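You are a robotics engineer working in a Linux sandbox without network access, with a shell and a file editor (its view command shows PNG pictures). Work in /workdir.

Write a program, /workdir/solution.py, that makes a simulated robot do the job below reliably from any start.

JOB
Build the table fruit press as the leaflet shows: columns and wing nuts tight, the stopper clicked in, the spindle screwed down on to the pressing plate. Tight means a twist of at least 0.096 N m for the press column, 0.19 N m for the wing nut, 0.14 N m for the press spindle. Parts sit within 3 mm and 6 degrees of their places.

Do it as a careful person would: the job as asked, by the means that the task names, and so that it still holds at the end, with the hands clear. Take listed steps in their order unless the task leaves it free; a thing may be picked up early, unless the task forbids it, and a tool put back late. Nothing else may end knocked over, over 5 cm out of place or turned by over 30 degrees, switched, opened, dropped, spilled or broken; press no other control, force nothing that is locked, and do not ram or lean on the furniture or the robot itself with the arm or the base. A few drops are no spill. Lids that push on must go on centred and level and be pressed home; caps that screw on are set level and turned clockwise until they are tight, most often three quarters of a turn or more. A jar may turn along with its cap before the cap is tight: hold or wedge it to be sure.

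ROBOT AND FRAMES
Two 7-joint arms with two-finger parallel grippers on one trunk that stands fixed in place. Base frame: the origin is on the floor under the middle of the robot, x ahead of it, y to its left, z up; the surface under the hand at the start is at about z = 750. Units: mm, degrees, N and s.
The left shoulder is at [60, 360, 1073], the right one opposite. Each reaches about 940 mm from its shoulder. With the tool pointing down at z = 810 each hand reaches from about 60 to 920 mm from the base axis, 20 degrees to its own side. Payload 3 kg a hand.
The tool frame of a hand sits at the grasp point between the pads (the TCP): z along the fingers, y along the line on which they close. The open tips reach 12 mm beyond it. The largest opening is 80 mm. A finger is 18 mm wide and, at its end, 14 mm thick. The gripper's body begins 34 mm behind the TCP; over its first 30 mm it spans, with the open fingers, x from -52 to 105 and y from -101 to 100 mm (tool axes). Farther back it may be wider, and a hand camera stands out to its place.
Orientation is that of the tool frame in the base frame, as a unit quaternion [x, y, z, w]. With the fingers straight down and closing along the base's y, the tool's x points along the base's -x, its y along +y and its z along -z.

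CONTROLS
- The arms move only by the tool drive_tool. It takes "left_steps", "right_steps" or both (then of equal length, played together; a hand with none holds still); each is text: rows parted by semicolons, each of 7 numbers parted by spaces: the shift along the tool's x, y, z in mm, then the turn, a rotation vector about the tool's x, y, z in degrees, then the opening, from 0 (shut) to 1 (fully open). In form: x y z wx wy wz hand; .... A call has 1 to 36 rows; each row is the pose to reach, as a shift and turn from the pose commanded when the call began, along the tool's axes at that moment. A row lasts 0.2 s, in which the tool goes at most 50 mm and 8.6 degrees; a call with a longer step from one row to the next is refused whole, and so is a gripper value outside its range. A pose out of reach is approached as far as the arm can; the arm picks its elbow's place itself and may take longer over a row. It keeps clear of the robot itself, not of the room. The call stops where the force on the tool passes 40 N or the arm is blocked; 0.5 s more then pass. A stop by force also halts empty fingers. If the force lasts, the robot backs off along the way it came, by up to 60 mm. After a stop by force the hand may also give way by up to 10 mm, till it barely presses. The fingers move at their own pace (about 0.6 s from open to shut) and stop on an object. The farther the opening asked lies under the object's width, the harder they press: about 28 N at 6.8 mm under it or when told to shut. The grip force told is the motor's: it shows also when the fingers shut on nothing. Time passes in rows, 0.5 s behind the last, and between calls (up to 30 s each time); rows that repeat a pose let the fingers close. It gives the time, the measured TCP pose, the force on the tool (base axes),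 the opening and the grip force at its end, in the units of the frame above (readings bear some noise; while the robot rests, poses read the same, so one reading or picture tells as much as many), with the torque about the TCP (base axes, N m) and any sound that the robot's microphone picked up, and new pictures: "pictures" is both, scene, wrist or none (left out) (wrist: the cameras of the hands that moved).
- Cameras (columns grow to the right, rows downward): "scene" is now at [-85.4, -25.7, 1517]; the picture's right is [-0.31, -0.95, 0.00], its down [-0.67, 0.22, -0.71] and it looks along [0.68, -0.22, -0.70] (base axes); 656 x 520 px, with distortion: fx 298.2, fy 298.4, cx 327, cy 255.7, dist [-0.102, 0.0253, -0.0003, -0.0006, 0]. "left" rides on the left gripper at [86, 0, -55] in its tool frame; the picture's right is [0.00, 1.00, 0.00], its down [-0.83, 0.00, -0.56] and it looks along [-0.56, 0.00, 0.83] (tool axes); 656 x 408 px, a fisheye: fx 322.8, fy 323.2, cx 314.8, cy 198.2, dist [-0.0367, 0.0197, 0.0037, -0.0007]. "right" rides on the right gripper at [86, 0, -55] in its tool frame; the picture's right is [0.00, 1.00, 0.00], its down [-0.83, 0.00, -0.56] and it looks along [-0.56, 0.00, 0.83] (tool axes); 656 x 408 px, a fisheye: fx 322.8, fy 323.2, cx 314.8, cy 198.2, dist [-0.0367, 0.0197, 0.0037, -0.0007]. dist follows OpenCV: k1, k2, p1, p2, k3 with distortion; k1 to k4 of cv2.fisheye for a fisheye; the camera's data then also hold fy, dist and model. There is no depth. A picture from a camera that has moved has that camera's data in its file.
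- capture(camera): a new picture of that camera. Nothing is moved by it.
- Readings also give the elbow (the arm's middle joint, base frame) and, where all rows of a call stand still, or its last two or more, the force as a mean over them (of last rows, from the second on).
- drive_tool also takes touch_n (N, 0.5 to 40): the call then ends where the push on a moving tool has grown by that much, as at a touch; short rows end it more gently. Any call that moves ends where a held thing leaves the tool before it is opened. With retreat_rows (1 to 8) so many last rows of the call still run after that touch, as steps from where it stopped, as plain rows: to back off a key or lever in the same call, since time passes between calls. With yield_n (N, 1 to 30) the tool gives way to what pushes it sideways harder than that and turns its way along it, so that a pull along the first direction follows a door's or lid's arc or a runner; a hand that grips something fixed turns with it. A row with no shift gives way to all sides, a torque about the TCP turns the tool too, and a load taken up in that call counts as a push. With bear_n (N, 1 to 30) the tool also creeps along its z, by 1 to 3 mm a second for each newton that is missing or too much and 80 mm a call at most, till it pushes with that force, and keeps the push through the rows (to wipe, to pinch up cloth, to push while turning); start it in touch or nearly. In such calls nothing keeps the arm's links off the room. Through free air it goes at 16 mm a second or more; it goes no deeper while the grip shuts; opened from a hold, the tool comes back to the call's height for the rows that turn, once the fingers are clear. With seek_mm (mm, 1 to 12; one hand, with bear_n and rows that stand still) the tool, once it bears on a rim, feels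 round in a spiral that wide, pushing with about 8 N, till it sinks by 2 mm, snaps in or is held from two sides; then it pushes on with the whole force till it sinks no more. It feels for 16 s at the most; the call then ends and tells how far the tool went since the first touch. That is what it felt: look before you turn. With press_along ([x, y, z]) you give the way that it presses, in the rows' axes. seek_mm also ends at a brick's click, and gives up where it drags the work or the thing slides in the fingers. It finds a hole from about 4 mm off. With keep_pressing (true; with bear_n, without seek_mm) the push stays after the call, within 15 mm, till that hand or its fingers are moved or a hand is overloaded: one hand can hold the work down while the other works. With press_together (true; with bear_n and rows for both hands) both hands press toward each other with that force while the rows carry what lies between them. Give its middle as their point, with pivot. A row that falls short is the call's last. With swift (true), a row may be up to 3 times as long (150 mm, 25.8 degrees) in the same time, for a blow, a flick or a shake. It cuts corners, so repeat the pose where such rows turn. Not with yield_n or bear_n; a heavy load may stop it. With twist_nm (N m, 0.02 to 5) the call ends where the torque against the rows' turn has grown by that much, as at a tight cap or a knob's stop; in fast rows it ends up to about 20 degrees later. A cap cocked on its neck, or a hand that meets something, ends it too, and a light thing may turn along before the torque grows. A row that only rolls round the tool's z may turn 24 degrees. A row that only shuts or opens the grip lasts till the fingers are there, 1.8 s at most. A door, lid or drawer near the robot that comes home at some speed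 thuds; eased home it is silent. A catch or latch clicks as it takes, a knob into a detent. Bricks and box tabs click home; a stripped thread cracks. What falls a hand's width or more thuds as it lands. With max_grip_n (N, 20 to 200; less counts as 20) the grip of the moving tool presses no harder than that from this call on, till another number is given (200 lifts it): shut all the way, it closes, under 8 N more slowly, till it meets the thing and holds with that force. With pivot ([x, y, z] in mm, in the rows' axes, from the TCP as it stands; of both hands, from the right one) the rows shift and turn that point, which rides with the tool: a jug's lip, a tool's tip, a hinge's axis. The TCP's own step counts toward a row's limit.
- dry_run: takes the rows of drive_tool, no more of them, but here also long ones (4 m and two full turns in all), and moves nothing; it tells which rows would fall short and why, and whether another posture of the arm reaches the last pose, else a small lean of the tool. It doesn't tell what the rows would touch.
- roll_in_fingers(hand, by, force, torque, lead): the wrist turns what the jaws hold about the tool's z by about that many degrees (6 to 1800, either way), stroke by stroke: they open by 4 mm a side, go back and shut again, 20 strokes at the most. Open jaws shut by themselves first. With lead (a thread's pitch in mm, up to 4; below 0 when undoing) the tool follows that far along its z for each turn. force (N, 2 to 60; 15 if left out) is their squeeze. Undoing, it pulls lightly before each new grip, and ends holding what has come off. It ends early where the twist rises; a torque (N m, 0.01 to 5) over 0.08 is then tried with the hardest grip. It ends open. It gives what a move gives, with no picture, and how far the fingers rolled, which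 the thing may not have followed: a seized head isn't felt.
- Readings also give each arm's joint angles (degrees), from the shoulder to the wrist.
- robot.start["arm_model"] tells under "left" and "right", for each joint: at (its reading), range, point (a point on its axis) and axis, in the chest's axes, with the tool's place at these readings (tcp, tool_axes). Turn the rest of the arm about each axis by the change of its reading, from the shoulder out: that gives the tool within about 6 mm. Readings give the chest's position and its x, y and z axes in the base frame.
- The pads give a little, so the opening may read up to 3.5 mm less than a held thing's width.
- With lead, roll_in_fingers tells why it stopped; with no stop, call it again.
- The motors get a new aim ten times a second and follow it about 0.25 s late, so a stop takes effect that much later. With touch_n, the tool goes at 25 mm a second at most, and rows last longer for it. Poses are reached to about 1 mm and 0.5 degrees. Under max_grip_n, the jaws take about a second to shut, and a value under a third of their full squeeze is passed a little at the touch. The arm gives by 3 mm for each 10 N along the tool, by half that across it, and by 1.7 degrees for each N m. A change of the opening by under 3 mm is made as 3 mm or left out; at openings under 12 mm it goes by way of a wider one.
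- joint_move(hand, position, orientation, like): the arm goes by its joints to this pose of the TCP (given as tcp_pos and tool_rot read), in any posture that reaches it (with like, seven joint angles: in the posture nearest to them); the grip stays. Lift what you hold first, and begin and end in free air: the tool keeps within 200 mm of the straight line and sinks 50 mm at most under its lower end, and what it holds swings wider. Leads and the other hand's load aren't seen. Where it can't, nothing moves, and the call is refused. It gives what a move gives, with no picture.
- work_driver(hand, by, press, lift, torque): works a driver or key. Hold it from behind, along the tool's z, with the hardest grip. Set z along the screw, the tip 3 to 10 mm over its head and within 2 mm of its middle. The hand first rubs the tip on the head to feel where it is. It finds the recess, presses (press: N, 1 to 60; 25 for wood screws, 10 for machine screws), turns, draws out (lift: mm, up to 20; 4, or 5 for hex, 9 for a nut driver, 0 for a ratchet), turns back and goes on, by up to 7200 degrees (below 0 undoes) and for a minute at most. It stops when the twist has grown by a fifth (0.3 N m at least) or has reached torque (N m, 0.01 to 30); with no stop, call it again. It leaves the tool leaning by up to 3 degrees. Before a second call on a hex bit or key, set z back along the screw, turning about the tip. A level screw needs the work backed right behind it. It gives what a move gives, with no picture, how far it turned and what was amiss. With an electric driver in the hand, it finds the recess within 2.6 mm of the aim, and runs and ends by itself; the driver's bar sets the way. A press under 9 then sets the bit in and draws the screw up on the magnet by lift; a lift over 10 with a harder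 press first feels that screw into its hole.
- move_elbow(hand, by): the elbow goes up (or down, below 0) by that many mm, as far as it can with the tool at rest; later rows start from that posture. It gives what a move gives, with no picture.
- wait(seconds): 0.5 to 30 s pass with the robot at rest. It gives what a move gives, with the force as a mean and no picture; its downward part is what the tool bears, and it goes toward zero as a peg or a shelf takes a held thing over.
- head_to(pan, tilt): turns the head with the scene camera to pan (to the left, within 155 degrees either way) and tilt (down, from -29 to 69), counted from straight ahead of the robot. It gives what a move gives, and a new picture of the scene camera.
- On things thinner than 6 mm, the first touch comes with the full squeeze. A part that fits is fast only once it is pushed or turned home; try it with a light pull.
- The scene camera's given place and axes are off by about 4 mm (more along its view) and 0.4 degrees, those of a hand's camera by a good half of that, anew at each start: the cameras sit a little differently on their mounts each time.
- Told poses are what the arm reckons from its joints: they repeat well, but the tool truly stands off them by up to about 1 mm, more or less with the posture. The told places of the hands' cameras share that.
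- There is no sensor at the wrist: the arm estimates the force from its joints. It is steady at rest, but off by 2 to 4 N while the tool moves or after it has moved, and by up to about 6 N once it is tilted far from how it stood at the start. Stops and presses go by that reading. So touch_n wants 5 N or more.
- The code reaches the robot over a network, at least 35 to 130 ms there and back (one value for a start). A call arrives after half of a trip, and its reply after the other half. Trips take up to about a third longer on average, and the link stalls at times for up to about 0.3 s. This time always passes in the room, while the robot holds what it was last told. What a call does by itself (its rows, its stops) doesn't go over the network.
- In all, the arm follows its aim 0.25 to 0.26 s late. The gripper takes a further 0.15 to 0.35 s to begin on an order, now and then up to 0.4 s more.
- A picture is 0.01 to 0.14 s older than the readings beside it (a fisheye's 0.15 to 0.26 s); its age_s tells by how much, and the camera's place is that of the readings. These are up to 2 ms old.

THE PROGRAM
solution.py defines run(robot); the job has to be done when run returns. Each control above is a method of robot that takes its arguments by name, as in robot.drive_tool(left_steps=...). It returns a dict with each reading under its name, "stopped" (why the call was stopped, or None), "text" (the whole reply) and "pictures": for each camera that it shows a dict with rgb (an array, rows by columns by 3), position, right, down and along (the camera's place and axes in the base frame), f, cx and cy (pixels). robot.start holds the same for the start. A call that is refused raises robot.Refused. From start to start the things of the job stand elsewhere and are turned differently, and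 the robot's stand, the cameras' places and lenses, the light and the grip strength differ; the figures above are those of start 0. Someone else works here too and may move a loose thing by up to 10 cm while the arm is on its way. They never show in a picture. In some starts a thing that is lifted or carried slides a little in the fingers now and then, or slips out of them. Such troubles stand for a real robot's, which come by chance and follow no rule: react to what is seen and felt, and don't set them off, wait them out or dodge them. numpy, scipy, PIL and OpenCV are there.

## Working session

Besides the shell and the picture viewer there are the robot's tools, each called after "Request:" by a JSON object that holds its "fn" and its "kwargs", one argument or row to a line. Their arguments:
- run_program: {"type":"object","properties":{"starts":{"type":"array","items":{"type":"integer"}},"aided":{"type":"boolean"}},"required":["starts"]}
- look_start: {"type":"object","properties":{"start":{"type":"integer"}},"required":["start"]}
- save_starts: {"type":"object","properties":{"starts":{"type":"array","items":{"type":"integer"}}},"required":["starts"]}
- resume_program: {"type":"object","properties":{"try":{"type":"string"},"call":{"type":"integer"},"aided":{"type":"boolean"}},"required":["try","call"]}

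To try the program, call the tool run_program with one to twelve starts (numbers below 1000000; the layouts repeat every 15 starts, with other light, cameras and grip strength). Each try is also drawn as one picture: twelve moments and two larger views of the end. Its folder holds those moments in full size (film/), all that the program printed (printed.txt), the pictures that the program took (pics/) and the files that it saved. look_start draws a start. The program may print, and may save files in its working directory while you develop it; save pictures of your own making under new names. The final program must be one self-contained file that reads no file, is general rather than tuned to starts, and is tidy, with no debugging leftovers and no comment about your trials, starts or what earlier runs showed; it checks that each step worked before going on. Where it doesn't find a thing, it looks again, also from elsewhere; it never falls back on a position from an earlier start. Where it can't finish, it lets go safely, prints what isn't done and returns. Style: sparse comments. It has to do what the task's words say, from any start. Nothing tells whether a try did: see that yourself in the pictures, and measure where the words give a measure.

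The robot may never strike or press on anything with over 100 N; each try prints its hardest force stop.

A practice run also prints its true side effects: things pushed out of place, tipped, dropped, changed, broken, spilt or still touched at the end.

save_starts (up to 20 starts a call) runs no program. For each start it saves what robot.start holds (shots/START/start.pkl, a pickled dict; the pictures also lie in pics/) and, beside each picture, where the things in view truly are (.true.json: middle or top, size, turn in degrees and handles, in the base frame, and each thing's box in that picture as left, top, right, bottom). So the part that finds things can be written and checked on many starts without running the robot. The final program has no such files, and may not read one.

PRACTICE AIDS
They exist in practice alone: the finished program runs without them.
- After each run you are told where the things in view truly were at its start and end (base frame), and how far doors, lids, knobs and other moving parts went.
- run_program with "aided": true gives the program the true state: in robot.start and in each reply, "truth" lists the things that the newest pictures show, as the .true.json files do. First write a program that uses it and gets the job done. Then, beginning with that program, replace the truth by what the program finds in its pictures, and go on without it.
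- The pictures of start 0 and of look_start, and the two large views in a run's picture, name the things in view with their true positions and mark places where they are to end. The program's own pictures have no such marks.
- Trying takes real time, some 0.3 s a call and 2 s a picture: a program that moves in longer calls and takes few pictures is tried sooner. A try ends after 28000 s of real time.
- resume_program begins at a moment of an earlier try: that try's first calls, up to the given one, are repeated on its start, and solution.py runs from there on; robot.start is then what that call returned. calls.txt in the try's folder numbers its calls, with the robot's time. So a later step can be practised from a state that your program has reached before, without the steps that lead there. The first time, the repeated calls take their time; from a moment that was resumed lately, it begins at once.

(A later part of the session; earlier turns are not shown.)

```bash
cd /workdir; cat src/35_world.py src/40_plan.py
```

```text
# ---------------------------------------------------------------- the kit

class Grip:
    """Where the middle of the pads meets a part. With no `axis` they may close from any side of it.

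    A `rough` grip serves only to lay the part down elsewhere; a `level` one closes level however the part is rolled.
    """

    def __init__(self, point, axis, width, cost=0.0, rough=False, level=False):
        self.point, self.axis, self.width = np.array(point, float), axis, width
        self.cost, self.rough, self.level = cost, rough, level


class Thread:
    """How far a part sinks and turns till it is tight, with what twist, and how the fingers get back past its wings."""

    def __init__(self, travel, degrees, twist, stroke, opening, lift=0):
        self.travel, self.degrees, self.twist = travel, degrees, twist
        self.stroke, self.opening, self.lift = stroke, opening, lift

    def sunk(self, turned):
        return self.travel * min(1, turned / self.degrees)


class Kind:
    """A kind of part.

    `rests` are the ways in which it can lie, each with the turn after which it looks the same. `seats` are its
    places on the base and `stands` those on the board, each with the depth by which it enters them.
    """

    def __init__(self, name, shape, rests, grips, seats, stands=(), rounded=False, thread=None, least=0.24):
        self.name, self.shape, self.rests, self.grips = name, shape, rests, grips
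        self.seats, self.stands, self.rounded, self.thread, self.least = seats, stands, rounded, thread, least


class Part(Thing):
    """A part; its pose is None while it is held or lost. `hints` are poses in which it may have been left."""

    def __init__(self, kind, pose=None):
        super().__init__(kind.shape, pose)
        self.kind, self.in_stand = kind, pose is not None
        self.seat, self.fast, self.done = None, False, False
        self.last_seen, self.doubted, self.hints, self.views = None, np.zeros(3), [], []


LEVEL = np.eye(3)
PINS = [frame((x, y, 0)) for x, y in ((-15, -190), (50, -190), (-90, -270), (-90, -340))]
RISERS = frame((150, 0, 10))
KINDS = {kind.name: kind for kind in (
    Kind('stopper', STOPPER, [(turn(X, 86), 360), (turn(X, 180), 0)],
         [Grip((0, 0, 31.5), None, 17.5), Grip((0, 0, 34), None, 17.5, 0.4), Grip((0, 0, 36), None, 17.5, 1.2),
          Grip((0, 0, 24), None, 17, 1, rough=True), Grip((0, 0, 13), None, 15.4, 1, rough=True),
          Grip((0, 0, 19.2), Z, 38.4, 2, rough=True)],
         seats=[(frame((-71, 0, 18.5)), 5.8)], stands=[(frame((-90, -190, 5.3)), 7)], rounded=True),
    Kind('column', COLUMN, [(LEVEL, 0), (SIDEWAYS, 360)],
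         [Grip((0, 0, 94), None, 15.7), Grip((0, 0, 75), None, 15.7, rough=True)],
         seats=[(frame((0, y, 40)), 9.5) for y in (-105, 105)], stands=[(pin, 8) for pin in PINS],
         rounded=True, thread=Thread(4.5, 1100, 0.12, 280, 25), least=0.18),
    Kind('slat', SLAT, [(turn(Y, 90), 180), (SIDEWAYS, 180), (LEVEL, 180)],
         [Grip((0, 0, 78), X, 8.4)] + [Grip((0, 0, z), axis, width, (92 - z) / 20, rough=True)
                                       for z in (76, 66, 44) for axis, width in ((X, 8.4), (Y, 22.6))],
         seats=[(moved(pocket, 24 * Z), 16) for pocket in POCKETS], stands=[(slot, 13.5) for slot in SLOTS]),
    Kind('hoop', HOOP, [(LEVEL, 180)],
         [Grip((x, 0, 13), Y, 13.6) for x in (-70, 70)]
         + [Grip(53 * heading(a) + 13 * Z, heading(a), 15.5, 2, rough=True) for a in (45, 90, 135, 225, 270, 315)],
         seats=[(frame((0, 0, 93)), 16)], least=0.3),
    Kind('plate', PLATE, [(LEVEL, 0), (turn(X, 107), 360)],
         [Grip((0, 0, 84), None, 27.8), Grip((0, 0, 90), None, 27.8, 0.5), Grip((0, 0, 55), None, 27.8, 1, rough=True)],
         seats=[(frame((0, 0, 24)), 16)], rounded=True, least=0.3),
    Kind('bar', BAR, [(LEVEL, 180), (turn(Y, 90), 360)],
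         [Grip((0, 0, 13), X, 30), Grip((0, 25, 9), Z, 18, 2, rough=True)]
         + [Grip((0, y, 13), X, 30, abs(y) / 30, rough=abs(y) > 80) for y in (-100, -72, 72, 100)],
         seats=[(frame((0, 0, 133)), 30)]),
    Kind('nut', NUT, [(LEVEL, 180), (turn(X, 124), 360), (SIDEWAYS, 360)],
         [Grip((0, 0, 10.7), Y, 16.1), Grip((0, 0, 14.5), X, 38.4, 1, rough=True, level=True)]
         + [Grip((x, 0, 17), Y, 3.5, 3, rough=True) for x in (-18.5, 18.5)],
         seats=[(frame((0, y, 157.7)), 5.3) for y in (-105, 105)], thread=Thread(6.7, 2190, 0.25, 180, 45)),
    Kind('spindle', SPINDLE, [(turn(X, 86), 360)],
         [Grip((0, 0, 72), Y, 19.5)] + [Grip((0, 0, z), None, 11.5, (44 - z) / 9, rough=True) for z in (44, 38, 28, 18)]
         + [Grip((x, 0, 71.7), axis, 9.6, 3, rough=True) for x in (-28, 28) for axis in (Y, Z)],
         seats=[(frame((0, 0, 136)), 19)], stands=[(frame((-15, -305, 1)), 25)],
         thread=Thread(13, 1300, 0.2, 180, 32, 22)))}


# ---------------------------------------------------------------- the table top

@functools.lru_cache(48)
def footprint(shape, pose_bytes):
    """The top of a shape, in tenths of a millimetre, as pieces of a height map."""
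    pose, patches = np.frombuffer(pose_bytes).reshape(4, 4), []
    for points, planes in zip(shape.pieces, shape.planes @ inverse(pose)):
        cells = carry(pose, points)[:, :2] - Relief.CORNER
        low = np.clip(cells.min(0) - 5, 0, Relief.SIZE).astype(int)
        high = np.clip(cells.max(0) + 6, 0, Relief.SIZE).astype(int)
        x, y = (np.arange(low[k], high[k], dtype=np.float32) + Relief.CORNER[k] for k in (0, 1))
        top, bottom = np.inf, -np.inf
        for a, b, c, d in np.unique(planes, axis=0).tolist():
            level = -(a * x[:, None] + b * y + d) / (c if abs(c) > 1e-4 else 1e-4)
            top, bottom = (np.minimum(top, level), bottom) if c > -1e-4 else (top, np.maximum(bottom, level))
        patches.append((np.s_[low[0]:high[0], low[1]:high[1]], np.where(top >= bottom, 10 * top + 0.5, 0).astype(np.int16)))
    return patches


class Relief:
    """A height map of things, which can be read with the things widened or narrowed."""
    CORNER, SIZE = (370, -920), (830, 1640)

    def __init__(self, things):
        self.maps = {0: np.zeros(self.SIZE, np.int16)}
        for thing in things:
            for cells, top in footprint(thing.shape, thing.pose.tobytes()):
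                np.maximum(self.maps[0][cells], top, out=self.maps[0][cells])

    def height(self, points, widen=0):
        if widen not in self.maps:
            form = cv2.MORPH_ELLIPSE if abs(widen) < 10 else cv2.MORPH_RECT
            kernel = cv2.getStructuringElement(form, (2 * abs(widen) + 1,) * 2)
            self.maps[widen] = (cv2.dilate if widen > 0 else cv2.erode)(self.maps[0], kernel)
        x, y = (np.clip(points[..., k] - (self.CORNER[k] - 0.5), 0, self.SIZE[k] - 1).astype(np.int32) for k in (0, 1))
        return self.maps[widen].take(x * self.SIZE[1] + y) * np.float32(0.1)

    def rise(self, points, widen=0):
        """How far the points have to rise to be clear."""
        return (self.height(points, widen) - points[..., 2]).max(-1)


def oddness(views, things, points):
    """How thickly unexplained edges lie about each point of the table, in the views that show it."""
    levels = []
    for view in views:
        uv, distance = view.project(points), norm(points - view.eye, axis=1)
        bare = view.cover([thing for thing in things if thing.shape is TABLE], 0) & ~view.hidden
        bare &= ~view.cover([thing for thing in things if isinstance(thing, Part)], 2)
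        shown = view.inside(uv, 12) & bare[view.cell(uv)] & (distance < 480)
        dense = cv2.GaussianBlur((view.strange & bare).astype(np.float32), (0, 0), 9)
        levels.append(np.where(shown, np.minimum(dense[view.cell(uv)], 0.1), np.nan))
    count = np.isfinite(levels).sum(0)
    return (np.nansum(np.sqrt(levels), 0) / (count + 0.5)) ** 2


def attitudes(kind, at, ground, odd):
    """How a part may be turned that rests near a point; if `odd`, when it leans on something."""
    if odd:
        return [turn(Z, yaw) @ turn(X, lean) @ turn(Z, roll) for yaw in range(0, 360, 15) for lean in range(18, 163, 18)
                for roll in range(0, 1 if kind.rounded else 180, 45)]
    radius, leans = kind.shape.radius, [LEVEL]
    around = np.array([heading(a) for a in range(0, 360, 30)])
    slope = np.clip(ground.height(at + 0.8 * radius * around), at[2] - 14, at[2] + 14) @ around
    if norm(slope) > 8:
        leans += [turn(unit(np.cross(slope, Z)), share * np.degrees(12 / radius)) for share in (0.4, 0.8, 1.2)]
    return [lean @ turn(Z, yaw) @ rest for rest, period in kind.rests for lean in leans for yaw in range(0, max(period, 1), 12)]


def guesses(shape, at, rots, views, ground, fine=False):
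    """For each attitude, the likeliest pose near a point with the shape on the ground; the best first."""
    step = (1.2 + shape.radius / 17) / (2 if fine else 1)
    shifts, found = grid(*[step * (np.arange(-4, 5) if fine else np.arange(-7, 8))] * 2), []
    for rot in rots:
        pose = frame(at - rot @ shape.middle, rot)
        points = carry(pose, shape.points[::len(shape.points) // 80 + 1])
        rise = ground.rise(points + shifts[:, None], -3)
        scores = sweep(shape, moved(pose, np.median(rise) * Z), shifts + np.outer(rise - np.median(rise), Z), views, 0.7 * step)
        best = scores.argmax()
        found.append((scores[best], moved(pose, shifts[best] + rise[best] * Z)))
    return sorted(found, key=lambda guess: -guess[0])


def nearest_rest(kind, rest, down):
    """A way to rest, spun about the part's axis to come nearest to how it rests now."""
    return max((rest @ turn(Z, a) for a in range(0, 360, 3 if kind.rounded else 180)), key=lambda rot: -rot[2] @ down)


def rested(kind, pose, ground):
    """The nearest pose in which a part lies on level ground."""
    down = downward(pose)
    rest = max((nearest_rest(kind, rest, down) for rest, _ in kind.rests), key=lambda rot: -rot[2] @ down)
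    pose = spun(pose, between(-rest[2], down), 1, kind.shape.middle)
    return moved(pose, ground.rise(carry(pose, kind.shape.points), -2) * Z)


def settle(kind, pose, views, things, spread):
    """Fits a part from a rough pose. Gives the agreement and the pose."""
    shape = kind.shape
    pivot = frame(carry(pose, shape.middle), turn(Z, bearing(pose[:3, 2])))
    pose = fit(shape, pose, views, things, spread, pivot, (7, 5, 4, 3))
    if not kind.rounded and tilt(pose) < 30:
        pose = slide(shape, [spun(pose, Z, a) for a in range(0, 180, 5)], np.zeros((1, 3)), views, 1.2)
    pose = fit(shape, pose, views, things, spread, pivot, (4, 3, 2, 2))
    taken = any(norm(carry(pose, shape.middle) - thing.middle) < 9 for thing in things if thing.shape is shape)
    return 0 if taken else agreement(shape, pose, views, things), pose


def polish(kind, pose, views, things, ground):
    """Fits a part as lying level and, in doubt, as leaning."""
    shape = kind.shape
    best = settle(kind, rested(kind, pose, ground), views, things, (4, 4, 0.01, 4 if shape is SPINDLE else 0.01, 0.01, 10))
    if best[0] < kind.least + 0.05 or np.ptp(ground.height(carry(best[1], shape.points))) > 1:
        rots = [turn(heading(a), lean) @ pose[:3, :3] for lean in range(0, 33, 8) for a in np.linspace(0, 360, lean + 1)[1:]]
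        for start in (pose, guesses(shape, carry(pose, shape.middle), rots, views, ground, True)[0][1]):
            score, found = settle(kind, start, views, things, (4, 4, 3, 8, 8, 10))
            best = best_of([best, (score - 0.04, found)])
    rise = ground.rise(carry(best[1], shape.points), -2)
    return best[0], moved(best[1], rise * Z) if abs(rise) < 2.5 else best[1]


def locate(kind, views, things, near=None, reach=1000, hints=(), odd=False):
    """How well the views show a part that is not among the things, and in which pose."""
    for view in views:
        view.explain(things)
    shape, best = kind.shape, (0, None)
    ground = Relief([thing for thing in things if not isinstance(thing, Part)])
    for hint in hints:
        sunk = ground.rise(carry(hint, shape.points), -2) > 3
        best = best_of([best, settle(kind, hint, views, things, (1.5, 1.5, 1, 2, 2, 4)) if sunk
                        else polish(kind, hint, views, things, ground)])
    points = grid(np.arange(380, 1150, 5), np.arange(-890, 690, 5))
    points[:, 2] = ground.height(points, 6)
    points = points[(points[:, 2] > 0) & (Relief([t for t in things if t.shape is LEAFLET]).height(points) == 0)]
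    if near is not None:
        points = points[norm((points - near)[:, :2], axis=1) < reach]
    heat = oddness(views, things, points + 8 * Z)
    for peak in range(14):
        if not len(heat) or heat.max() < 0.004 or best[0] > kind.least + 0.09:
            break
        at = points[heat.argmax()]
        for _ in range(3):
            close = norm((points - at)[:, :2], axis=1) < 1.2 * shape.radius
            at = heat[close] ** 2 @ points[close] / (heat[close] ** 2).sum()
        heat[heat.argmax()] = 0
        heat[norm((points - at)[:, :2], axis=1) < 8 + 0.6 * shape.radius] = 0
        at[2] = ground.height(at)
        sharp = sorted((view for view in views if view.shows(at + 8 * Z)), key=lambda view: norm(view.eye - at))[:4]
        for propped in {False, odd and peak < 3}:
            for score, pose in guesses(shape, at, attitudes(kind, at, ground, propped), sharp, ground)[:3]:
                if score > 0.5 * kind.least and best[0] < kind.least + 0.15:
                    best = best_of([best, polish(kind, pose, sharp, things, ground)])
    return best


# ---------------------------------------------------------------- planning

Grasp = collections.namedtuple('Grasp', 'pose opening width short cost rough')
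Goal = collections.namedtuple('Goal', 'host local depth cost')
Leg = collections.namedtuple('Leg', 'cost arm grasp source goal')
BACK = frame(-35 * Z)
MOST_LEAN = 63


def skin(low, high, step):
    """Points on the faces of a box."""
    lines = [np.linspace(a, b, int(np.ceil((b - a) / step)) + 1) for a, b in zip(low, high)]
    points = np.stack(np.meshgrid(*lines), -1).reshape(-1, 3)
    return points[(np.isclose(points, low) | np.isclose(points, high)).any(1)]


BODY = np.concatenate([skin(piece.min(0), piece.max(0), 17) for piece in PALM.pieces + CAMERA.pieces])
TIP = np.concatenate([skin((-9, 0, -7), (9, 14, 12), 6.4)] + [
    skin((-10, inner, z), (10, outer, z), 10) for z, inner, outer in ((-13, 2, 18), (-19, 4, 22), (-25, 5, 26), (-32, 8, 26))])
FACE = skin((-7, 0, -4.5), (7, 0, 10.5), 1.3)


def tips(gap):
    return carry(np.array(fingers(gap)), TIP).reshape(-1, 3)


def meets(shape, points, margin=0):
    points = points[((points > shape.points.min(0) - 2) & (points < shape.points.max(0) + 2)).all(1)]
    return ((shape.planes[..., :3] @ points.T + shape.planes[..., 3:]).max(1) < margin).any()


def holds(shape, grasp):
    """Whether both pads meet the part, and nothing else of the hand does."""
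    coming = np.concatenate([np.r_[tips(grasp.opening), BODY] - back * Z for back in (0, 12, 24)])
    pads = [carry(grasp.pose @ finger, FACE) for finger in fingers(grasp.width - 4)]
    return (all(meets(shape, pad) for pad in pads) and not meets(shape, carry(grasp.pose, coming), 1.5)
            and not meets(shape, carry(grasp.pose, tips(grasp.width + 1.5))))


def grasps(kind, down):
    """The ways to take a part that rests with this direction of it downward, as tool poses in its frame."""
    found, lying = [], abs(down[2]) < 0.9
    for grip, sign, skew in itertools.product(kind.grips, (1, -1), (0, -8, 8, -16, 16)):
        y = sign * (grip.axis if grip.axis is not None else unit(np.cross(Z, down)) if lying else Y)
        if grip.level and abs(dot(y, down)) < 0.5:
            y = turn(down, skew) @ unit(y - dot(y, down) * down)
        elif skew:
            continue
        below = unit(down - dot(down, y) * y)
        low = (kind.shape.points @ down).max() - grip.point @ down < 35
        for pitch in np.arange(-180, 180, 7.5):
            z = turn(y, pitch) @ (unit(y[2] * y - Z) if abs(y[2]) < 0.5 else below)
            if dot(z, down) < np.cos(np.radians(MOST_LEAN)) or abs(dot(y, down)) > 0.65:
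                continue
            for short, spare in itertools.product((0, 2, 4, 6, 7.5, 9) if low or lying else (0, 3), (12, 7)):
                pose = frame(grip.point - short * below - 3 * z, np.array([np.cross(y, z), y, z]).T)
                cost = grip.cost + 0.1 * short + (short / 7) ** 4 + 0.8 * (spare < 12) + abs(skew) / 6
                rough = grip.rough or bool(kind.thread and (pitch or short))
                found.append(Grasp(pose, grip.width + spare, grip.width, short, cost, rough))
    return found


def strain(arm, tools, relief, lift=0):
    """What tool poses cost the arm: infinite where it can't take them, also when lifted."""
    far, bend, roll, joints = arm.posture(tools)
    raised = tools.copy()
    raised[:, 2, 3] += lift
    far = np.maximum(far, arm.posture(raised)[0])
    cost = (np.degrees(np.arccos(np.clip(-tools[:, 2, 2], -1, 1))) / 35) ** 2 + abs(roll) / 900
    for value, easy, scale, most in ((far, 690, 22, 716), (bend, 5, 22, 45), (abs(roll), 135, 16, 158)):
        cost += np.where(value < most, (np.maximum(value - easy, 0) / scale) ** 2, np.inf)
    for pose in arm.shunned:
        cost += 4 * (norm(tools[:, :3, 3] - pose[:3, 3], axis=1) < 30) * ((tools[:, :3, :3] * pose[:3, :3]).sum((1, 2)) > 2.9)
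    return np.where(relief.rise(joints, 40) < -55, cost, np.inf)


def charge(cost, tools, relief, checks):
    """Adds to the cost of each pose at which points of the hand come too near to things."""
    for points, widen, margin, price in checks:
        live = np.flatnonzero(np.isfinite(cost))
        for some in np.array_split(live, len(live) * len(points) // 100000 + 1):
            cost[some] += np.where(relief.rise(carry(tools[some], points), widen) > -margin, price, 0)
    return cost


def sight(relief, targets, tools):
    """Whether the way from each target to the hand's camera is free."""
    way = carry(tools, LENS[None, :3, 3]) - targets[:, None]
    return relief.rise(targets[:, None] + way * np.linspace(0.08, 0.8, 19)[:, None]) < 0


def prices(arm, options, poses, wanted, relief, lift):
    """The cost of holding a part with each grasp at each pose, for the wanted pairs."""
    table = np.full((len(options), len(poses)), np.inf)
    hands, lift = np.array([option.pose for option in options]), np.broadcast_to(lift, len(poses))
    wanted = wanted & (hands[:, :3, 2] @ -poses[:, 2, :3].T > np.cos(np.radians(MOST_LEAN)))
    sizes = np.array([(option.opening, option.width) for option in options])
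    for opening, width in np.unique(sizes, axis=0):
        rows, columns = np.nonzero(wanted & (sizes == (opening, width)).all(1)[:, None])
        near = np.r_[tips(opening), tips(width)[::3]]
        checks = ((BODY[::11], 9, 5, np.inf), (near[::9], 2, 1, np.inf), (near, 2, 1, np.inf), (BODY, 9, 5, np.inf),
                  (carry(BACK, near[::3]), 5, 1, np.inf), (carry(BACK, BODY), 9, 5, np.inf),
                  (near[::2], 5, 1, 0.6), (BODY[::3], 18, 12, 0.6))
        for first in range(0, len(rows), 5000):
            row, column = rows[first:first + 5000], columns[first:first + 5000]
            tools = poses[column] @ hands[row]
            cost = charge(strain(arm, tools, relief, lift[column]), tools, relief, checks)
            table[row, column] = cost + 0.4 * ~sight(relief, poses[column, :3, 3] + 25 * Z, moved_up(tools, 25))
    return table


def moved_up(poses, by):
    return frame(by * Z) @ poses


def legs(arms, kind, sources, goals, here, there):
    """For each of the poses in which a part may rest, the cheapest way to one of the goals, or None."""
    every, best = grasps(kind, downward(sources[0])) if goals else [], [None] * len(sources)
    sources, targets = np.array(sources), np.array([goal.host.pose @ goal.local for goal in goals])
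    final = np.array([goal.host.shape is BASE for goal in goals])
    for arm, first in itertools.product(arms, range(0, len(every), 300)):
        options = every[first:first + 300]
        allowed = ~np.outer([option.rough for option in options], final)
        probe = prices(arm, options, sources, allowed.any(1)[:, None], here, 30) if len(sources) < 50 else None
        leave = prices(arm, options, targets, allowed if probe is None else allowed & np.isfinite(probe).any(1)[:, None],
                       there, np.where(final, 90, 30)) + [goal.cost for goal in goals]
        live = [np.isfinite(row).any() and holds(kind.shape, option) for option, row in zip(options, leave)]
        take = prices(arm, options, sources, np.array(live)[:, None], here, 30) if probe is None else probe
        total = take + np.where(live, leave.min(1) + [option.cost for option in options], np.inf)[:, None]
        total += norm(sources[:, :3, 3] - arm.pose[:3, 3], axis=1) / 1200
        for source, option in enumerate(total.argmin(0)):
            if total[option, source] < (best[source].cost if best[source] else np.inf):
                best[source] = Leg(total[option, source], arm, options[option], sources[source],
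                                   goals[leave[option].argmin()])
    return best


def takings(part):
    """The poses in which a part may be gripped as if it stood so, each with a cost."""
    if part.kind.rounded:
        return [(spun(part.pose, Z, a), 0) for a in range(0, 360, 15)]
    if part.shape is SLAT:
        flipped = spun(part.pose, X if abs(part.pose[2, 0]) > 0.7 else Y, 180, SLAT.middle)
        return [(pose, 0) for pose in (part.pose, flipped) if pose[2, 2] > -0.25]
    skews = (0, -4, 4, -8, 8, -11, 11, -14, 14) if part.shape is BAR else (0,)
    return [(spun(part.pose, Y, a, (0, 0, 13)), abs(a) / 4) for a in skews]


def places(kind, host, holes, others):
    """Goals at those of the seats or stands that are empty."""
    step = 15 if kind.rounded or kind.thread else 180
    return [Goal(host, spun(local, Z, a), depth, 0) for local, depth in holes for a in range(0, 360, step)
            if all(norm((host.pose @ local - thing.pose)[:3, 3]) > 15 for thing in others if thing.shape is kind.shape)]


def stands(kind, board, things, avoid=()):
    """Goals at those stands that no part is in the way of."""
    loose = Relief([thing for thing in things if isinstance(thing, Part)])
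    return [goal for goal in places(kind, board, kind.stands, things)
            if not loose.height(carry(board.pose @ goal.local, kind.shape.points[::7]), 5).any()
            and all(norm(((board.pose @ goal.local)[:3, 3] - point)[:2]) > reach for point, reach in avoid)]


def spots(kind, rest, board, relief, near, avoid=()):
    """Goals on bare, flat ground."""
    shape, found = kind.shape, []
    cloud = np.concatenate([scale * (shape.points[::len(shape.points) // 70 + 1] - shape.middle) for scale in (1, 0.6, 0.2)])
    centres = grid(np.arange(-122, 160, 35), np.arange(-490, 491, 35))
    for yaw in range(0, 360, 30):
        rot = turn(Z, yaw) @ rest
        points = carry(board.pose, centres[:, None] + cloud @ rot.T)
        top = relief.height(points, 12).max(1)
        flat = (top - relief.height(points, -6).min(1) < 0.7) & (abs(top - board.pose[2, 3] + 6) < 7)
        for point, reach in avoid:
            flat &= norm((points - point)[..., :2], axis=2).min(1) > reach
        costs = norm((points.mean(1) - near)[:, :2], axis=1) / 400
        costs += sum(0.5 * (relief.height(points, widen).max(1) > top + 13) for widen in (22, 40))
        for centre, level, cost in zip(centres[flat], top[flat] - board.pose[2, 3], costs[flat]):
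            pose = at_height(frame(centre - rot @ shape.middle, rot), level - (shape.points @ rot[2]).min())
            found.append(Goal(board, pose, 0, cost))
    return found


def leaning(kind, goals, down):
    """The goals, and the same with the part let go while it still leans towards how it rested before."""
    found = list(goals)
    if goals and not goals[0].depth:
        first = goals[0].local
        way, points = between(downward(first), down), kind.shape.points
        for angle in {min(most, norm(way)) for most in (12, 24, 34)}:
            if angle > 1:
                lean = spun(np.eye(4), unit(way), -angle, kind.shape.middle)
                rise = frame((carry(first, points)[:, 2].min() - carry(first @ lean, points)[:, 2].min()) * Z)
                found += [goal._replace(local=rise @ goal.local @ lean, cost=goal.cost + (angle / 19) ** 2) for goal in goals]
    return found


def route(arms, part, base, board, now, later, direct=True, avoid=()):
    """The first leg of the cheapest way to a seat, by way of stands or bare ground if need be.

    The things stand as in `now` for that leg and as in `later` for those after it. `avoid` holds points,
    each with the distance that the part is to keep from it.
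    """
    sources, extras = zip(*takings(part))
    kind, down = part.kind, downward(sources[0])
    here, there, both = Relief(now), Relief(later), Relief(now + later)
    rests = [LEVEL] if kind.shape in (HOOP, PLATE, BAR, NUT) else []
    lying = [nearest_rest(kind, rest, down) for rest, _ in kind.rests if rest[2, 2] < 0.9 and (not rests or down[2] > -0.7)]
    rests += sorted(lying, key=lambda rot: rot[2] @ down)[:1]
    stations = [functools.partial(stands, kind, board, now + later, [*avoid, (part.middle, 8)])] * bool(kind.stands) + [
        functools.partial(spots, kind, nearest_rest(kind, rest, down), board, both, part.middle, avoid) for rest in rests]
    onward = places(kind, base, kind.seats, later)
    goals, best = onward if direct else [], None
    for station in [list] + stations:
        stops = station()
        if stops:
            ways = legs(arms, kind, [board.pose @ stop.local for stop in stops], onward, there, there)
            stops = [stop._replace(cost=stop.cost + way.cost + 3) for stop, way in zip(stops, ways) if way]
            goals = leaning(kind, sorted(stops, key=lambda stop: stop.cost)[:700], down)
            onward = onward + goals
        for leg, extra in zip(legs(arms, kind, sources, goals, here, here), extras):
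            if leg and (not best or leg.cost + extra < best.cost):
                best = leg._replace(cost=leg.cost + extra)
        if best and best.cost < 10:
            break
        goals = []
    return best


def viewpoint(arm, target, distance, relief, earlier):
    """The best pose, and its cost, from which the hand's camera sees a point other than as in the earlier views."""
    tools, costs = [], []
    for yaw, lean, farther in itertools.product(range(0, 360, 15), (0, 17, 34), (1, 1.2, 1.5)):
        rot = turn(Z, yaw) @ turn(Y, lean) @ DOWN
        along = rot @ LENS[:3, 2]
        tools.append(frame(target - farther * distance * along - rot @ LENS[:3, 3], rot))
        alike = sum(max(0, 1 - norm(between(unit(target - view.eye), along)) / 50) for view in earlier)
        costs.append(4 * (farther - 1) + 4 * alike)
    tools = np.array(tools)
    costs += strain(arm, tools, relief) + abs(arm.posture(tools)[2] - arm.posture(arm.aim)[2]) / 250
    costs += 3 * ~sight(relief, np.tile(target + 4 * Z, (len(tools), 1)), tools)
    costs = charge(costs, tools, relief, [(np.r_[tips(80), BODY][::2], 22, 18, np.inf)])
    return costs.min(), tools[costs.argmin()]


def overpass(arm, start, goal, relief, points):
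    """The two corners of a way up, across and down that keeps the points clear of things."""
    level = max(start[2, 3], goal[2, 3])
    poses = np.array([at_height(start, level)] + arm.steps(at_height(start, level), [at_height(goal, level)], 20, 8))
    cloud = carry(poses, points)
    rise = max(0, relief.rise(cloud, 22).max() + 18, relief.rise(arm.posture(poses)[3], 40).max() + 60)
    if norm((goal - start)[:2, 3]) > 60:
        rise = max(rise, 880 - cloud[..., 2].min())
    return [arm.in_reach(at_height(pose, level + rise)) for pose in (start, goal)]
```

```bash
cd /workdir; sed -n 1,300p src/50_job.py
```

```text
# ---------------------------------------------------------------- the job

SURVEY = {'right': [(170, -20), (130, -190), (130, -360), (20, -470), (-90, -350), (-90, -190), (-130, -20)],
          'left': [(-50, 280), (-100, 150), (130, 130), (130, 330), (-50, 300)]}
PECKS = [(0, 0), (0, 1.3), (0, -1.3), (1.2, 0), (-1.2, 0), (1.2, 1.5), (-1.2, 1.5), (-1.2, -1.5), (1.2, -1.5),
         (0, 2.8), (0, -2.8)]


class Job:
    def __init__(self, robot):
        self.robot = robot
        self.right, self.left = self.arms = Arm(robot, 'right'), Arm(robot, 'left')
        self.base = self.board = self.leaflet = None
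        self.fixed, self.parts = [], []

    def things(self, *but):
        return [thing for thing in self.fixed + self.parts if thing.pose is not None and thing not in but]

    # Moving and looking

    def park(self, arm):
        if norm((arm.pose - arm.home)[:3, 3]) > 30:
            self.go(arm, arm.home, arm.opening)

    def go(self, arm, goal, opening):
        """Goes up, across and down, as high as the things on the way ask for."""
        points = np.r_[tips(max(opening, arm.opening, arm.gap)), BODY][::2]
        if arm.load:
            points = np.r_[points, carry(arm.hold, arm.load.shape.points[::3])]
        pace, relief = (45, 15) if arm.load else (70, 19), Relief(self.things())
        for unwound in (False, True):
            if unwound:
                arm.unwind()
            up, over = overpass(arm, arm.aim, goal, relief, points)
            if not arm.can_pass([up, over, goal]):
                continue
            rising = arm.steps(arm.aim, [up, up], *pace) if up[2, 3] > arm.aim[2, 3] + 2 else []
            poses = arm.steps(up, [over, over, goal] if over[2, 3] > goal[2, 3] + 2 else [goal], *pace) + [goal] * 2
            if arm.drive(rising + poses, [arm.opening] * len(rising) + [opening] * len(poses), swift=True):
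                miss = inverse(arm.aim) @ arm.pose
                arm.aim = arm.aim @ nudge(0.5 * np.r_[miss[:3, 3], rotvec(miss[:3, :3])])
                return
            if arm.stopped:
                break
        arm.shunned.append(goal)
        raise Trouble('the %s arm did not get there' % arm.side)

    def travel(self, arm, goal, opening):
        self.park(self.left if arm is self.right else self.right)
        self.go(arm, goal, opening)

    def look(self, target, count=1, distance=200, arms=None, earlier=()):
        """Views of a point from several sides."""
        views, relief = [], Relief(self.things())
        for _ in range(count):
            choices = [(*viewpoint(arm, target, distance, relief, [*earlier, *views]), arm) for arm in arms or self.arms]
            cost, pose, arm = min(choices, key=lambda one: one[0] + norm((one[1] - one[2].pose)[:3, 3]) / 300)
            if np.isfinite(cost):
                self.travel(arm, pose, 80)
                views.append(arm.view())
        return views

    def survey(self, arm, earlier=()):
        views = []
        for x, y in SURVEY[arm.side]:
            target = carry(self.board.pose, (x, y, 8))
            near = [view for view in [*earlier, *views] if norm(view.project(target) - view.centre) < 60]
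            views += self.look(target, 1, 250, [arm], near)
        return views

    # Finding things

    def lay_out(self, board):
        """Puts down what the kit has at set places on its board."""
        self.board = Thing(BOARD, board)
        self.fixed = [self.base, self.board, self.leaflet, Thing(LABEL, board), Thing(TABLE, board @ frame((-174, 0, -12)))]
        homes = {'column': PINS[:2], 'slat': SLOTS[::-1], 'bar': [RISERS], 'nut': [None] * 2}
        self.parts = [Part(kind, None if home is None else board @ home)
                      for kind in KINDS.values() for home in homes.get(kind.name, [None])]

    def find_bench(self):
        picture = self.robot.start['pictures']['scene']
        for pan in (-10, -35, 15, None):
            scene = View(picture)
            at, score = red_disc(scene, 795)
            if score > 0.5:
                break
            if pan is None:
                raise Trouble('the base of the press is not in sight')
            for arm in self.arms:
                self.park(arm)
            picture = self.robot.head_to(pan=pan, tilt=45)['pictures']['scene']
        self.base, self.leaflet = Thing(BASE, frame((*at[:2], 762))), Thing(LEAFLET, None)
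        self.lay_out(self.base.pose)
        scene.explain(self.things())
        turns = [spun(self.base.pose @ frame((265, 0, -12)), Z, a) for a in range(-24, 25, 3)]
        pose = slide(LEAFLET, turns, grid(np.arange(-70, 71, 10), np.arange(-400, 401, 10)), [scene], 8)
        self.leaflet.pose = fit(LEAFLET, pose, [scene], [], (20, 20, 0.1, 0.1, 0.1, 5), pose, (8, 6, 4, 3))

    def measure_base(self):
        """Finds the base and the mounting error of the right hand's camera together."""
        views = []
        for _ in range(3):
            views += self.look(carry(self.base.pose, 30 * Z), 4, 235, [self.right], views)
            find_fingers(views)
            for view in views:
                view.explain([])
            turns = [spun(self.base.pose, Z, a) for a in range(-8, 9, 4)]
            pose = slide(BASE, turns, grid(*[np.arange(-40, 41, 4)] * 2), views, 4)
            spread = (10, 10, 8, 0.01, 0.01, 5)
            pose = fit(BASE, pose, views, [], spread, pose, (8, 6, 4), None, 500)
            pose = fit(BASE, pose, views, [], spread, pose, (4, 3, 3, 2, 2), LENS_SPREAD, 500)
            if agreement(BASE, pose, views, []) > 0.2:
                self.base.pose, self.right.lens = pose, inverse(views[0].told) @ views[0].pose
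                self.lay_out(pose)
                return views
        raise Trouble('the base of the press is not clear to see')

    def take_stock(self):
        self.find_bench()
        views = self.measure_base() + self.survey(self.right)
        board = self.board.pose
        self.lay_out(fit(BOARD, board, views, self.things(self.board), (1.5, 1.5, 0.01, 0.01, 0.01, 1), board, most=800))
        lefts = self.survey(self.left)
        find_fingers(lefts)
        fit(BOARD, self.board.pose, lefts, self.things(self.board), (0.5, 0.5, 0.5, 0.01, 0.01, 0.1), self.board.pose,
            (6, 4, 3, 2, 2), LENS_SPREAD, 800)
        self.left.lens = inverse(lefts[0].told) @ lefts[0].pose
        views += lefts
        self.leaflet.pose = fit(LEAFLET, self.leaflet.pose, views, self.things(self.leaflet), (10, 10, 0.1, 0.1, 0.1, 3),
                                self.leaflet.pose, (10, 8, 6, 4, 3))
        for name in ('hoop', 'plate', 'spindle', 'nut', 'stopper'):
            for part in self.of_kind(name):
                score, pose = locate(part.kind, views, self.things())
                part.pose = pose if score > 0.6 * part.kind.least else None
                if score < part.kind.least + 0.03:
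                    self.attempt(self.find, part)

    def of_kind(self, name):
        return [part for part in self.parts if part.kind.name == name]

    def find(self, part):
        """Looks closely at a part where it is thought to be, and else searches the table for it."""
        kind, earlier = part.kind, []
        near = part.last_seen if part.pose is None else part.middle
        part.in_stand = False
        for search in range(3):
            if search or near is None:
                earlier += self.survey(self.right, earlier) + self.survey(self.left, earlier)
                pose = locate(kind, earlier[-12:], self.things(part))[1]
                near = None if pose is None else carry(pose, kind.shape.middle)
            for count in (2, 3) * (near is not None):
                part.views = self.look(near, count)
                hints = part.hints + [part.pose] * (part.pose is not None)
                score, pose = locate(kind, part.views, self.things(part), near, 160, hints, count > 2)
                if score > 0.6 * kind.least:
                    way, near = norm(carry(pose, kind.shape.middle) - near), carry(pose, kind.shape.middle)
                    part.pose, part.last_seen = pose, near
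                    if score > kind.least * (1 - 0.15 * search) and way < 30:
                        part.hints, part.seat = [], self.seat_under(part)
                        return
            part.pose = None
        raise Trouble('it is not to be found')

    def seat_under(self, part):
        """The free seat in which a part stands, if any."""
        goals = places(part.kind, self.base, part.kind.seats, self.things(part))
        return next((goal for goal in goals if norm((self.base.pose @ goal.local - part.pose)[:2, 3]) < 3
                     and abs(rotvec((inverse(self.base.pose @ goal.local) @ part.pose)[:3, :3])[2]) < 9
                     and self.sits(part, goal, False)), None)

    def sits(self, part, goal, home):
        """Whether a part's pose is that of its seat: right home, or else on the way there."""
        seat, kind = self.base.pose @ goal.local, part.kind
        travel = kind.thread.travel if kind.thread else 0
        height, lean = (part.pose - seat)[2, 3] + travel, norm(between(part.pose[:3, 2], seat[:3, 2]))
        turned = 0 if kind.rounded or kind.thread else wrap(bearing(part.pose[:3, 0]) - bearing(seat[:3, 0]), 180)
        slack = 0 if home else travel + 1 + 3 * (kind.shape is STOPPER)
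        return (-3.5 < height < 2.2 + slack and lean < (4.5 if home or not slack > 1 else 12) and abs(turned) < 5
                and norm((part.pose - seat)[:2, 3]) < (2.5 if home else 4))

    def inspect(self, part, views):
        """Sets the pose of a part that was put in its seat to what the views show; tells whether they show it."""
        seat, kind = self.base.pose @ part.seat.local, part.kind
        pose = frame((*seat[:2, 3], part.pose[2, 3]), turn(Z, bearing(part.pose[:3, 0])))
        rivals = [pose] + [spun(pose, heading(a), lean) for lean in (5, 10, 18) for a in range(0, 360, 45)]
        if not kind.rounded:
            rivals += [spun(pose, Z, a) for a in (range(-90, 90, 5) if kind.thread else range(-20, 21, 4))]
        rises, others = np.outer(np.arange(-6, part.seat.depth + 8, 1.5), Z), self.things(part)
        for view in views:
            view.explain(others)
        fits = [fit(part.shape, start, views, others, (0.5, 0.5, 2, 1.5, 1.5, 3), frame(pose[:3, 3]), (5, 3, 2, 2))
                for start in (pose, slide(part.shape, rivals, rises, views, 0.8))]
        score, found = best_of((agreement(part.shape, one, views, others) - price, one) for one, price in zip(fits, (0, 0.06)))
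        part.pose = found if score > 0.5 * kind.least else pose
        return score > 0.5 * kind.least

    # Carrying parts

    def plan(self, part, later=None, **options):
        """The next leg for a part, one that the arm is known to get through."""
        for _ in range(5):
            now = self.things(part)
            leg = route(self.arms, part, self.base, self.board, now, later or now, **options)
            if not leg:
                return None
            self.park(self.left if leg.arm is self.right else self.right)
            ends = [leg.source @ leg.grasp.pose, leg.goal.host.pose @ leg.goal.local @ leg.grasp.pose]
            ways = [[leg.arm.in_reach(at_height(end, 980)), end] for end in ends]
            if leg.arm.can_pass(ways[0] + ways[0][:1] + ways[1]):
                return leg
            leg.arm.shunned.append(ends[leg.arm.can_pass(ways[0])])
        return None

    def pick(self, part, leg):
        arm, grasp = leg.arm, leg.grasp
        taking = inverse(part.pose) @ leg.source @ grasp.pose
        self.travel(arm, part.pose @ taking @ BACK, grasp.opening)
        view, others = arm.view(), self.things(part)
        spread = (1.5, 1.5, 0.01, 1.5, 1.5, 2) if part.in_stand else (2, 2, 0.01, 0.01, 0.01, 4)
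        pose = fit(part.shape, part.pose, [view] + part.views, others, spread, frame(part.pose[:3, 3]), (6, 4, 3, 2))
        if not view.still_shows(Thing(part.shape, pose), others) and norm(part.middle - part.doubted) > 4:
            part.doubted = part.middle
            raise Trouble('it is no longer where it was')
        part.pose, tool = pose, pose @ taking
        self.lower_round(arm, tool, grasp)
        arm.fingers(0)
        if not -4 < arm.gap - grasp.width < 2.5:
            arm.shunned.append(tool)
            arm.fingers(grasp.opening)
            raise Trouble('the fingers did not shut on it')
        slip = inverse(arm.pose) @ tool
        arm.hold = nudge(np.r_[slip[:3, 3] * [1, 0, 1], rotvec(slip[:3, :3]) * Y]) @ inverse(grasp.pose)
        arm.load, arm.grasp, arm.first_hold = part, grasp, arm.hold
        part.pose, part.hints, part.views, part.in_stand, part.fast = None, [pose], [], False, False
        arm.shift(24 * Z, step=12)

    def lower_round(self, arm, tool, grasp):
        """Brings the open fingers to a pose; for a low grip, down to just over the ground."""
        arm.move(tool @ frame(-24 * Z))
        if arm.feel((tool - arm.pose)[:3, 3], 7):
            if norm((tool - arm.pose)[:3, 3]) > 2.5:
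                arm.shunned.append(tool)
                raise Trouble('the fingers met something')
            arm.shift(0.7 * Z)
        elif grasp.short and Relief(self.fixed).rise(carry(tool, tips(grasp.opening))) > -3.5:
            arm.shift((0.7 if arm.feel(-7 * Z, step=2.5) else 7) * Z)

    def see_load(self, arm, goal, price):
        """Looks whether the part has slid in the fingers, and where its goal is; tells how much that changed."""
        view, host, shape = arm.view(), goal.host, arm.load.shape
        before = (host.pose @ goal.local - arm.pose @ arm.hold)[:3, 3]
        pose = slid(shape, arm.pose @ arm.first_hold, arm.pose @ frame(3 * Z), view, price)
        arm.hold = inverse(arm.pose) @ pose
        if goal.depth:
            host.pose = fit(host.shape, host.pose, [view], self.things(host) + [Thing(shape, pose)],
                            (1.5, 1.5, 0.01, 0.01, 0.01, 0.7), host.pose, (6, 4, 3, 2), most=600)
        return norm((host.pose @ goal.local - pose)[:3, 3] - before)

    @staticmethod
    def above(arm, goal, height, aside=(0, 0)):
        """The tool pose that holds the part this high over its goal."""
        return moved(goal.host.pose @ goal.local @ frame((*aside, 0)), height * Z) @ inverse(arm.hold)

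    @staticmethod
    def left_to_go(arm, goal):
        return (arm.pose @ arm.hold - goal.host.pose @ goal.local)[2, 3]

    def enter(self, arm, goal):
        """Lowers the part into its goal, feeling for the way in; tells whether it went in."""
        kind = arm.load.kind
        if not goal.depth:
            arm.move(self.above(arm, goal, 6))
            return arm.feel(-22 * Z)
        force = 22 if kind.shape is STOPPER and goal.host is self.base else 6
        pecking, height = kind.shape in (STOPPER, SLAT), goal.depth + 3
        for aside in PECKS if pecking else PECKS[:1] * 2:
            arm.align(self.above(arm, goal, height, aside), arm.hold[:3, 3])
            touched = arm.feel(-(height + 6) * Z, force)
            if touched and not pecking and 0.6 * goal.depth < self.left_to_go(arm, goal) < goal.depth + 6:
                arm.bear(8, seek_mm=3)
            left = self.left_to_go(arm, goal)
            if left < -3 or left > goal.depth + 10:
                break
            if touched and left < 0.6 * goal.depth:
                if left > 1.5:
                    arm.feel(-(left + 4) * Z, max(force, 10))
                return True
            height = left + 2.5
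        return False

    def put(self, arm, goal):
        cloud = carry(goal.host.pose @ goal.local, arm.load.shape.points)
        low = goal.depth + 10
        high = max(low, Relief(self.things()).rise(cloud, 9) + 10)
        self.travel(arm, self.above(arm, goal, high), 0)
        for price in (0.09, 0.04, 0.02):
            for _ in range(3):
```

```bash
cd /workdir; sed -n 300,600p src/50_job.py
```

```text
            for _ in range(3):
                change = self.see_load(arm, goal, price)
                if change < 2.5 and self.left_to_go(arm, goal) < low + 15:
                    break
                if change > 2.5:
                    arm.move(self.above(arm, goal, max(low, self.left_to_go(arm, goal))), rest=2)
                else:
                    arm.move(self.above(arm, goal, self.left_to_go(arm, goal)))
                    if not arm.move(self.above(arm, goal, low), rest=2):
                        raise Trouble('it caught on the way down')
            if self.enter(arm, goal):
                return
            arm.shift(max(4, low - self.left_to_go(arm, goal)) * Z, rest=2)
        raise Trouble('it does not go in')

    def let_go(self, arm, goal=None):
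        part = arm.load
        part.pose = goal.host.pose @ goal.local if goal and goal.depth else arm.pose @ arm.hold
        part.in_stand = bool(goal and goal.depth and goal.host is self.board)
        arm.load = None
        arm.fingers(arm.grasp.opening)
        self.back_off(arm)

    @staticmethod
    def back_off(arm):
        arm.move(arm.in_reach(arm.aim @ BACK), rest=2)
        arm.raise_elbow()

    def transfer(self, part, leg):
        arm, goal = leg.arm, leg.goal
        self.pick(part, leg)
        part.hints.append(goal.host.pose @ goal.local)
        self.put(arm, goal)
        part.hints = []
        if goal.host is self.base:
            part.seat = goal
            if part.kind.thread:
                return self.screw(arm, part)
        self.let_go(arm, goal)

    # Fastening

    def screw(self, arm, part, turned=0):
        """Turns a part that sits on its thread, stroke by stroke, till it bears the twist that makes it tight."""
        thread, seat = part.kind.thread, self.base.pose @ part.seat.local
        grip = seat[:3, 3] + (part.kind.grips[0].point[2] + 3.3) * Z
        arm.load, part.pose, firm = None, arm.pose @ arm.hold, 0
        if tilt(arm.aim @ frame(rot=DOWN)) > 1.5 or norm((arm.pose[:3, 3] - grip)[:2]) > 1.5:
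            arm.fingers(thread.opening)
            arm.move(upright(grip - thread.sunk(turned) * Z, arm.split(arm.aim)[6]))
        for _ in range(45):
            before = arm.posture(arm.aim)[2]
            room = before + thread.stroke / 2
            if room < 25:
                self.wind_back(arm, part, grip - thread.sunk(turned) * Z)
                continue
            late = firm or turned + room > thread.degrees - 330
            angle = 10 if firm else room - 7 * late
            tested = self.stroke(arm, angle, thread.sunk(turned + angle) - thread.sunk(turned), late)
            turned += before - arm.posture(arm.aim)[2]
            held, missed = arm.twist, arm.gap < part.kind.grips[0].width - 3
            arm.fingers(thread.opening)
            part.pose = frame(seat[:3, 3] - thread.sunk(turned) * Z, turn(Z, bearing((arm.pose @ arm.hold)[:3, 0])))
            twist = (held - arm.twist) * tested
            firm = firm + 1 + (twist > 0.36) if twist > thread.twist else 0
            part.fast = firm > 1
            if part.fast or missed or turned > thread.degrees + 1100:
                break
        self.back_off(arm)
        if not part.fast:
            raise Trouble('it does not get tight')

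    @staticmethod
    def stroke(arm, angle, sink, late):
        """Grips and turns. Late in the thread, or after a stop, a slow bit follows that leaves the twist on."""
        poses = [arm.aim] * (3 if arm.opening else 0) + arm.rolled(arm.aim, angle, sink, 15 if late else 23.5)
        free = arm.drive(poses, [0] * len(poses), 8, swift=True, twist_nm=0.45)
        if not free and not any(word in arm.stopped for word in ('torque', 'twist')):
            raise Trouble('the hand was stopped while it turned')
        if late or not free:
            arm.drive(arm.rolled(arm.aim, 7, 0, 2.5), [0] * 3, 8, twist_nm=0.8)
        return bool(late or not free)

    @staticmethod
    def wind_back(arm, part, grip):
        thread = part.kind.thread
        if not arm.opening:
            arm.fingers(thread.opening)
        back = thread.stroke / 2 - arm.posture(arm.aim)[2] if part.kind.rounded else thread.stroke
        poses = arm.rolled(arm.aim, -back, 0, 23.5)
        end = upright(grip, arm.split(poses[-1])[6])
        poses = [moved(pose, thread.lift * Z) for pose in [arm.aim] * 2 + poses + [end]] if thread.lift else poses[:-1]
        if not arm.drive(poses + [end], [thread.opening] * (len(poses) + 1), swift=True):
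            raise Trouble('the hand was stopped while it went back')

    def reach_for(self, part, at, yaws, opening):
        """Brings the best placed hand down to a point on a part that is in its seat."""
        relief = Relief(self.things(part))
        tools = np.array([upright(at, yaw) for yaw in yaws])
        checks = [(tips(opening), 2, 1, np.inf), (BODY, 9, 5, np.inf)]
        costs = np.array([charge(strain(arm, tools, relief, 35), tools, relief, checks)
                          + abs(arm.posture(tools)[2] - arm.posture(arm.aim)[2]) / 400
                          + norm(arm.pose[:3, 3] - at) / 300 for arm in self.arms])
        if not np.isfinite(costs.min()):
            raise Trouble('no hand gets at it')
        side, yaw = np.unravel_index(costs.argmin(), costs.shape)
        arm, tool = self.arms[side], tools[yaw]
        self.travel(arm, tool @ frame(-22 * Z), opening)
        return arm, tool

    def screw_on(self, part):
        """Takes up a part again that is on its thread but not yet tight."""
        seat = self.base.pose @ part.seat.local
        at = np.r_[seat[:2, 3], part.pose[2, 3] + part.kind.grips[0].point[2] + 3.3]
        yaws = bearing(part.pose[:3, 0]) + np.arange(0, 360, 15 if part.kind.rounded else 180)
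        arm, tool = self.reach_for(part, at, yaws, part.kind.thread.opening)
        if arm.feel((tool - arm.pose)[:3, 3], 7):
            raise Trouble('the fingers met something')
        arm.hold = inverse(arm.pose) @ part.pose
        self.screw(arm, part, part.kind.thread.degrees * np.clip((seat - part.pose)[2, 3] / part.kind.thread.travel, 0, 1))

    def click_in(self, part):
        """Presses on the stopper with the shut fingers, harder and harder, till it clicks."""
        top = carry(self.base.pose @ part.seat.local, 38.4 * Z)
        arm, tool = self.reach_for(part, top + 12 * Z, range(0, 360, 15), 0)
        arm.feel((tool - arm.pose)[:3, 3] - 6 * Z, 7)
        for newtons in (14, 22, 30):
            if not arm.clicked:
                arm.bear(newtons)
        if not arm.clicked:
            arm.shift(-6 * Z, step=1)
        part.fast, arm.aim = True, arm.pose
        self.back_off(arm)
        arm.fingers(60)
        if not arm.clicked:
            print('The stopper was pressed as hard as the arm can, but no click was heard.')

    # Seeing it through

    def advance(self, part):
        """Does the next thing that a part needs."""
        if not part.seat and not part.in_stand:
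            self.find(part)
        if not part.seat:
            for arm in self.arms:
                arm.clicked = False
            leg = self.plan(part)
            self.transfer(part, leg) if leg else self.clear_round(part)
        while part.seat and not part.done:
            part.fast |= part.shape is STOPPER and any(arm.clicked for arm in self.arms)
            ready = part.fast or not (part.kind.thread or part.shape is STOPPER)
            if self.confirm(part, ready):
                part.done = ready
                if not ready:
                    self.screw_on(part) if part.kind.thread else self.click_in(part)
                continue
            part.fast = False
            if not self.sits(part, part.seat, False) or not part.kind.thread:
                part.seat = None
            raise Trouble('it does not sit right')

    def confirm(self, part, home):
        """Whether a part sits in its seat, as seen from where the hand is or, in doubt, from two more sides."""
        arm = min(self.arms, key=lambda one: norm(one.pose[:3, 3] - part.middle))
        views, pose = [arm.view()], part.pose
        if self.inspect(part, views) and self.sits(part, part.seat, home):
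            return True
        part.pose = pose
        views += self.look(part.middle, 2, 170, earlier=views)
        return self.inspect(part, views) and self.sits(part, part.seat, home)

    def clear_round(self, part):
        """Moves away a loose part that keeps the hands from this one."""
        loose = [other for other in self.parts if other is not part and other.pose is not None and not other.seat]
        for other in sorted(loose, key=lambda one: norm(one.middle - part.middle) - one.shape.radius)[:4]:
            rest = self.things(part, other)
            if route(self.arms, part, self.base, self.board, rest, rest):
                return self.set_aside(other, avoid=[(part.middle, 115)])
        raise Trouble('no hand gets at it')

    def set_aside(self, part, **options):
        if not part.in_stand:
            self.find(part)
        leg = self.plan(part, direct=False, **options)
        if not leg:
            raise Trouble('the %s can not be moved' % part.kind.name)
        self.transfer(part, leg)

    def make_room(self):
        """Lays parts down elsewhere that no hand would get at once the press has grown."""
        built = []
        for part in self.parts:
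            if part.pose is not None and part.shape not in (COLUMN, SLAT):
                later = self.fixed + built + [one for one in self.parts[len(built) + 1:] if one.pose is not None]
                for _ in range(3):
                    leg = route(self.arms, part, self.base, self.board, later, later)
                    if not built or leg and leg.cost < 25:
                        break
                    self.attempt(self.set_aside, part, later=later)
                    if part.pose is None:
                        break
            seats = places(part.kind, self.base, part.kind.seats, built)
            built.append(Thing(part.shape, self.base.pose @ seats[0].local))

    def attempt(self, step, part, **options):
        """Tries a step; after trouble the hands are left empty and clear."""
        try:
            step(part, **options)
        except (Trouble, self.robot.Refused) as trouble:
            print('%s: %s' % (part.kind.name, trouble))
            part.in_stand = False
            for arm in self.arms:
                self.free_hand(arm)

    def free_hand(self, arm):
        part = arm.load
        try:
            if part:
                arm.check_load()
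                self.lay_down(arm)
        except Dropped:
            part.last_seen, arm.load = carry(arm.pose @ arm.hold, part.shape.middle), None
            part.last_seen[2] = min(part.last_seen[2], Relief(self.things()).height(part.last_seen, 5) + 15)
        except (Trouble, self.robot.Refused):
            arm.feel(-max(1, -Relief(self.fixed).rise(carry(arm.pose @ arm.hold, part.shape.points)) + 3) * Z)
            self.let_go(arm)
        if arm.pose[2, 3] < 1050:
            arm.aim = arm.pose
            arm.fingers(min(80, arm.gap + 14) if arm.opening == 0 else arm.opening)
            self.back_off(arm)

    def lay_down(self, arm):
        """Puts what a hand holds where it can be taken up again."""
        kind, things = arm.load.kind, self.things()
        relief, down = Relief(things), downward(arm.load.hints[0])
        goals = stands(kind, self.board, things)
        for rest, _ in kind.rests:
            rest = nearest_rest(kind, rest, down)
            goals += [goal._replace(cost=goal.cost + 3) for goal in spots(kind, rest, self.board, relief, arm.pose[:3, 3])]
        poses = np.array([goal.host.pose @ goal.local for goal in goals])
        costs = prices(arm, [arm.grasp], poses, True, relief, 30)[0] + [goal.cost for goal in goals]
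        if not np.isfinite(costs.min()):
            raise Trouble('there is no room for it')
        goal = goals[costs.argmin()]
        self.put(arm, goal)
        self.let_go(arm, goal)

    def mount(self, part):
        for _ in range(12):
            self.attempt(self.advance, part)
            if part.done:
                return
        raise Trouble('the %s could not be mounted' % part.kind.name)

    def review(self):
        """A last look at the whole press."""
        views = self.look(carry(self.base.pose, 110 * Z), 4, 230)
        for part in self.parts:
            seen = self.inspect(part, views)
            part.done = not seen or self.sits(part, part.seat, False)


def run(robot):
    job = Job(robot)
    try:
        job.take_stock()
        job.make_room()
        for part in job.parts:
            job.mount(part)
        job.review()
    except (Trouble, robot.Refused) as trouble:
        print('Stopped:', trouble)
    for arm in job.arms:
        try:
            job.park(arm)
        except (Trouble, robot.Refused) as trouble:
            print('Not parked:', trouble)
    undone = [part.kind.name for part in job.parts if not part.done] if job.parts else list(KINDS)
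    print('Not done: ' + ', '.join(undone) if undone else 'The press is built.')
```

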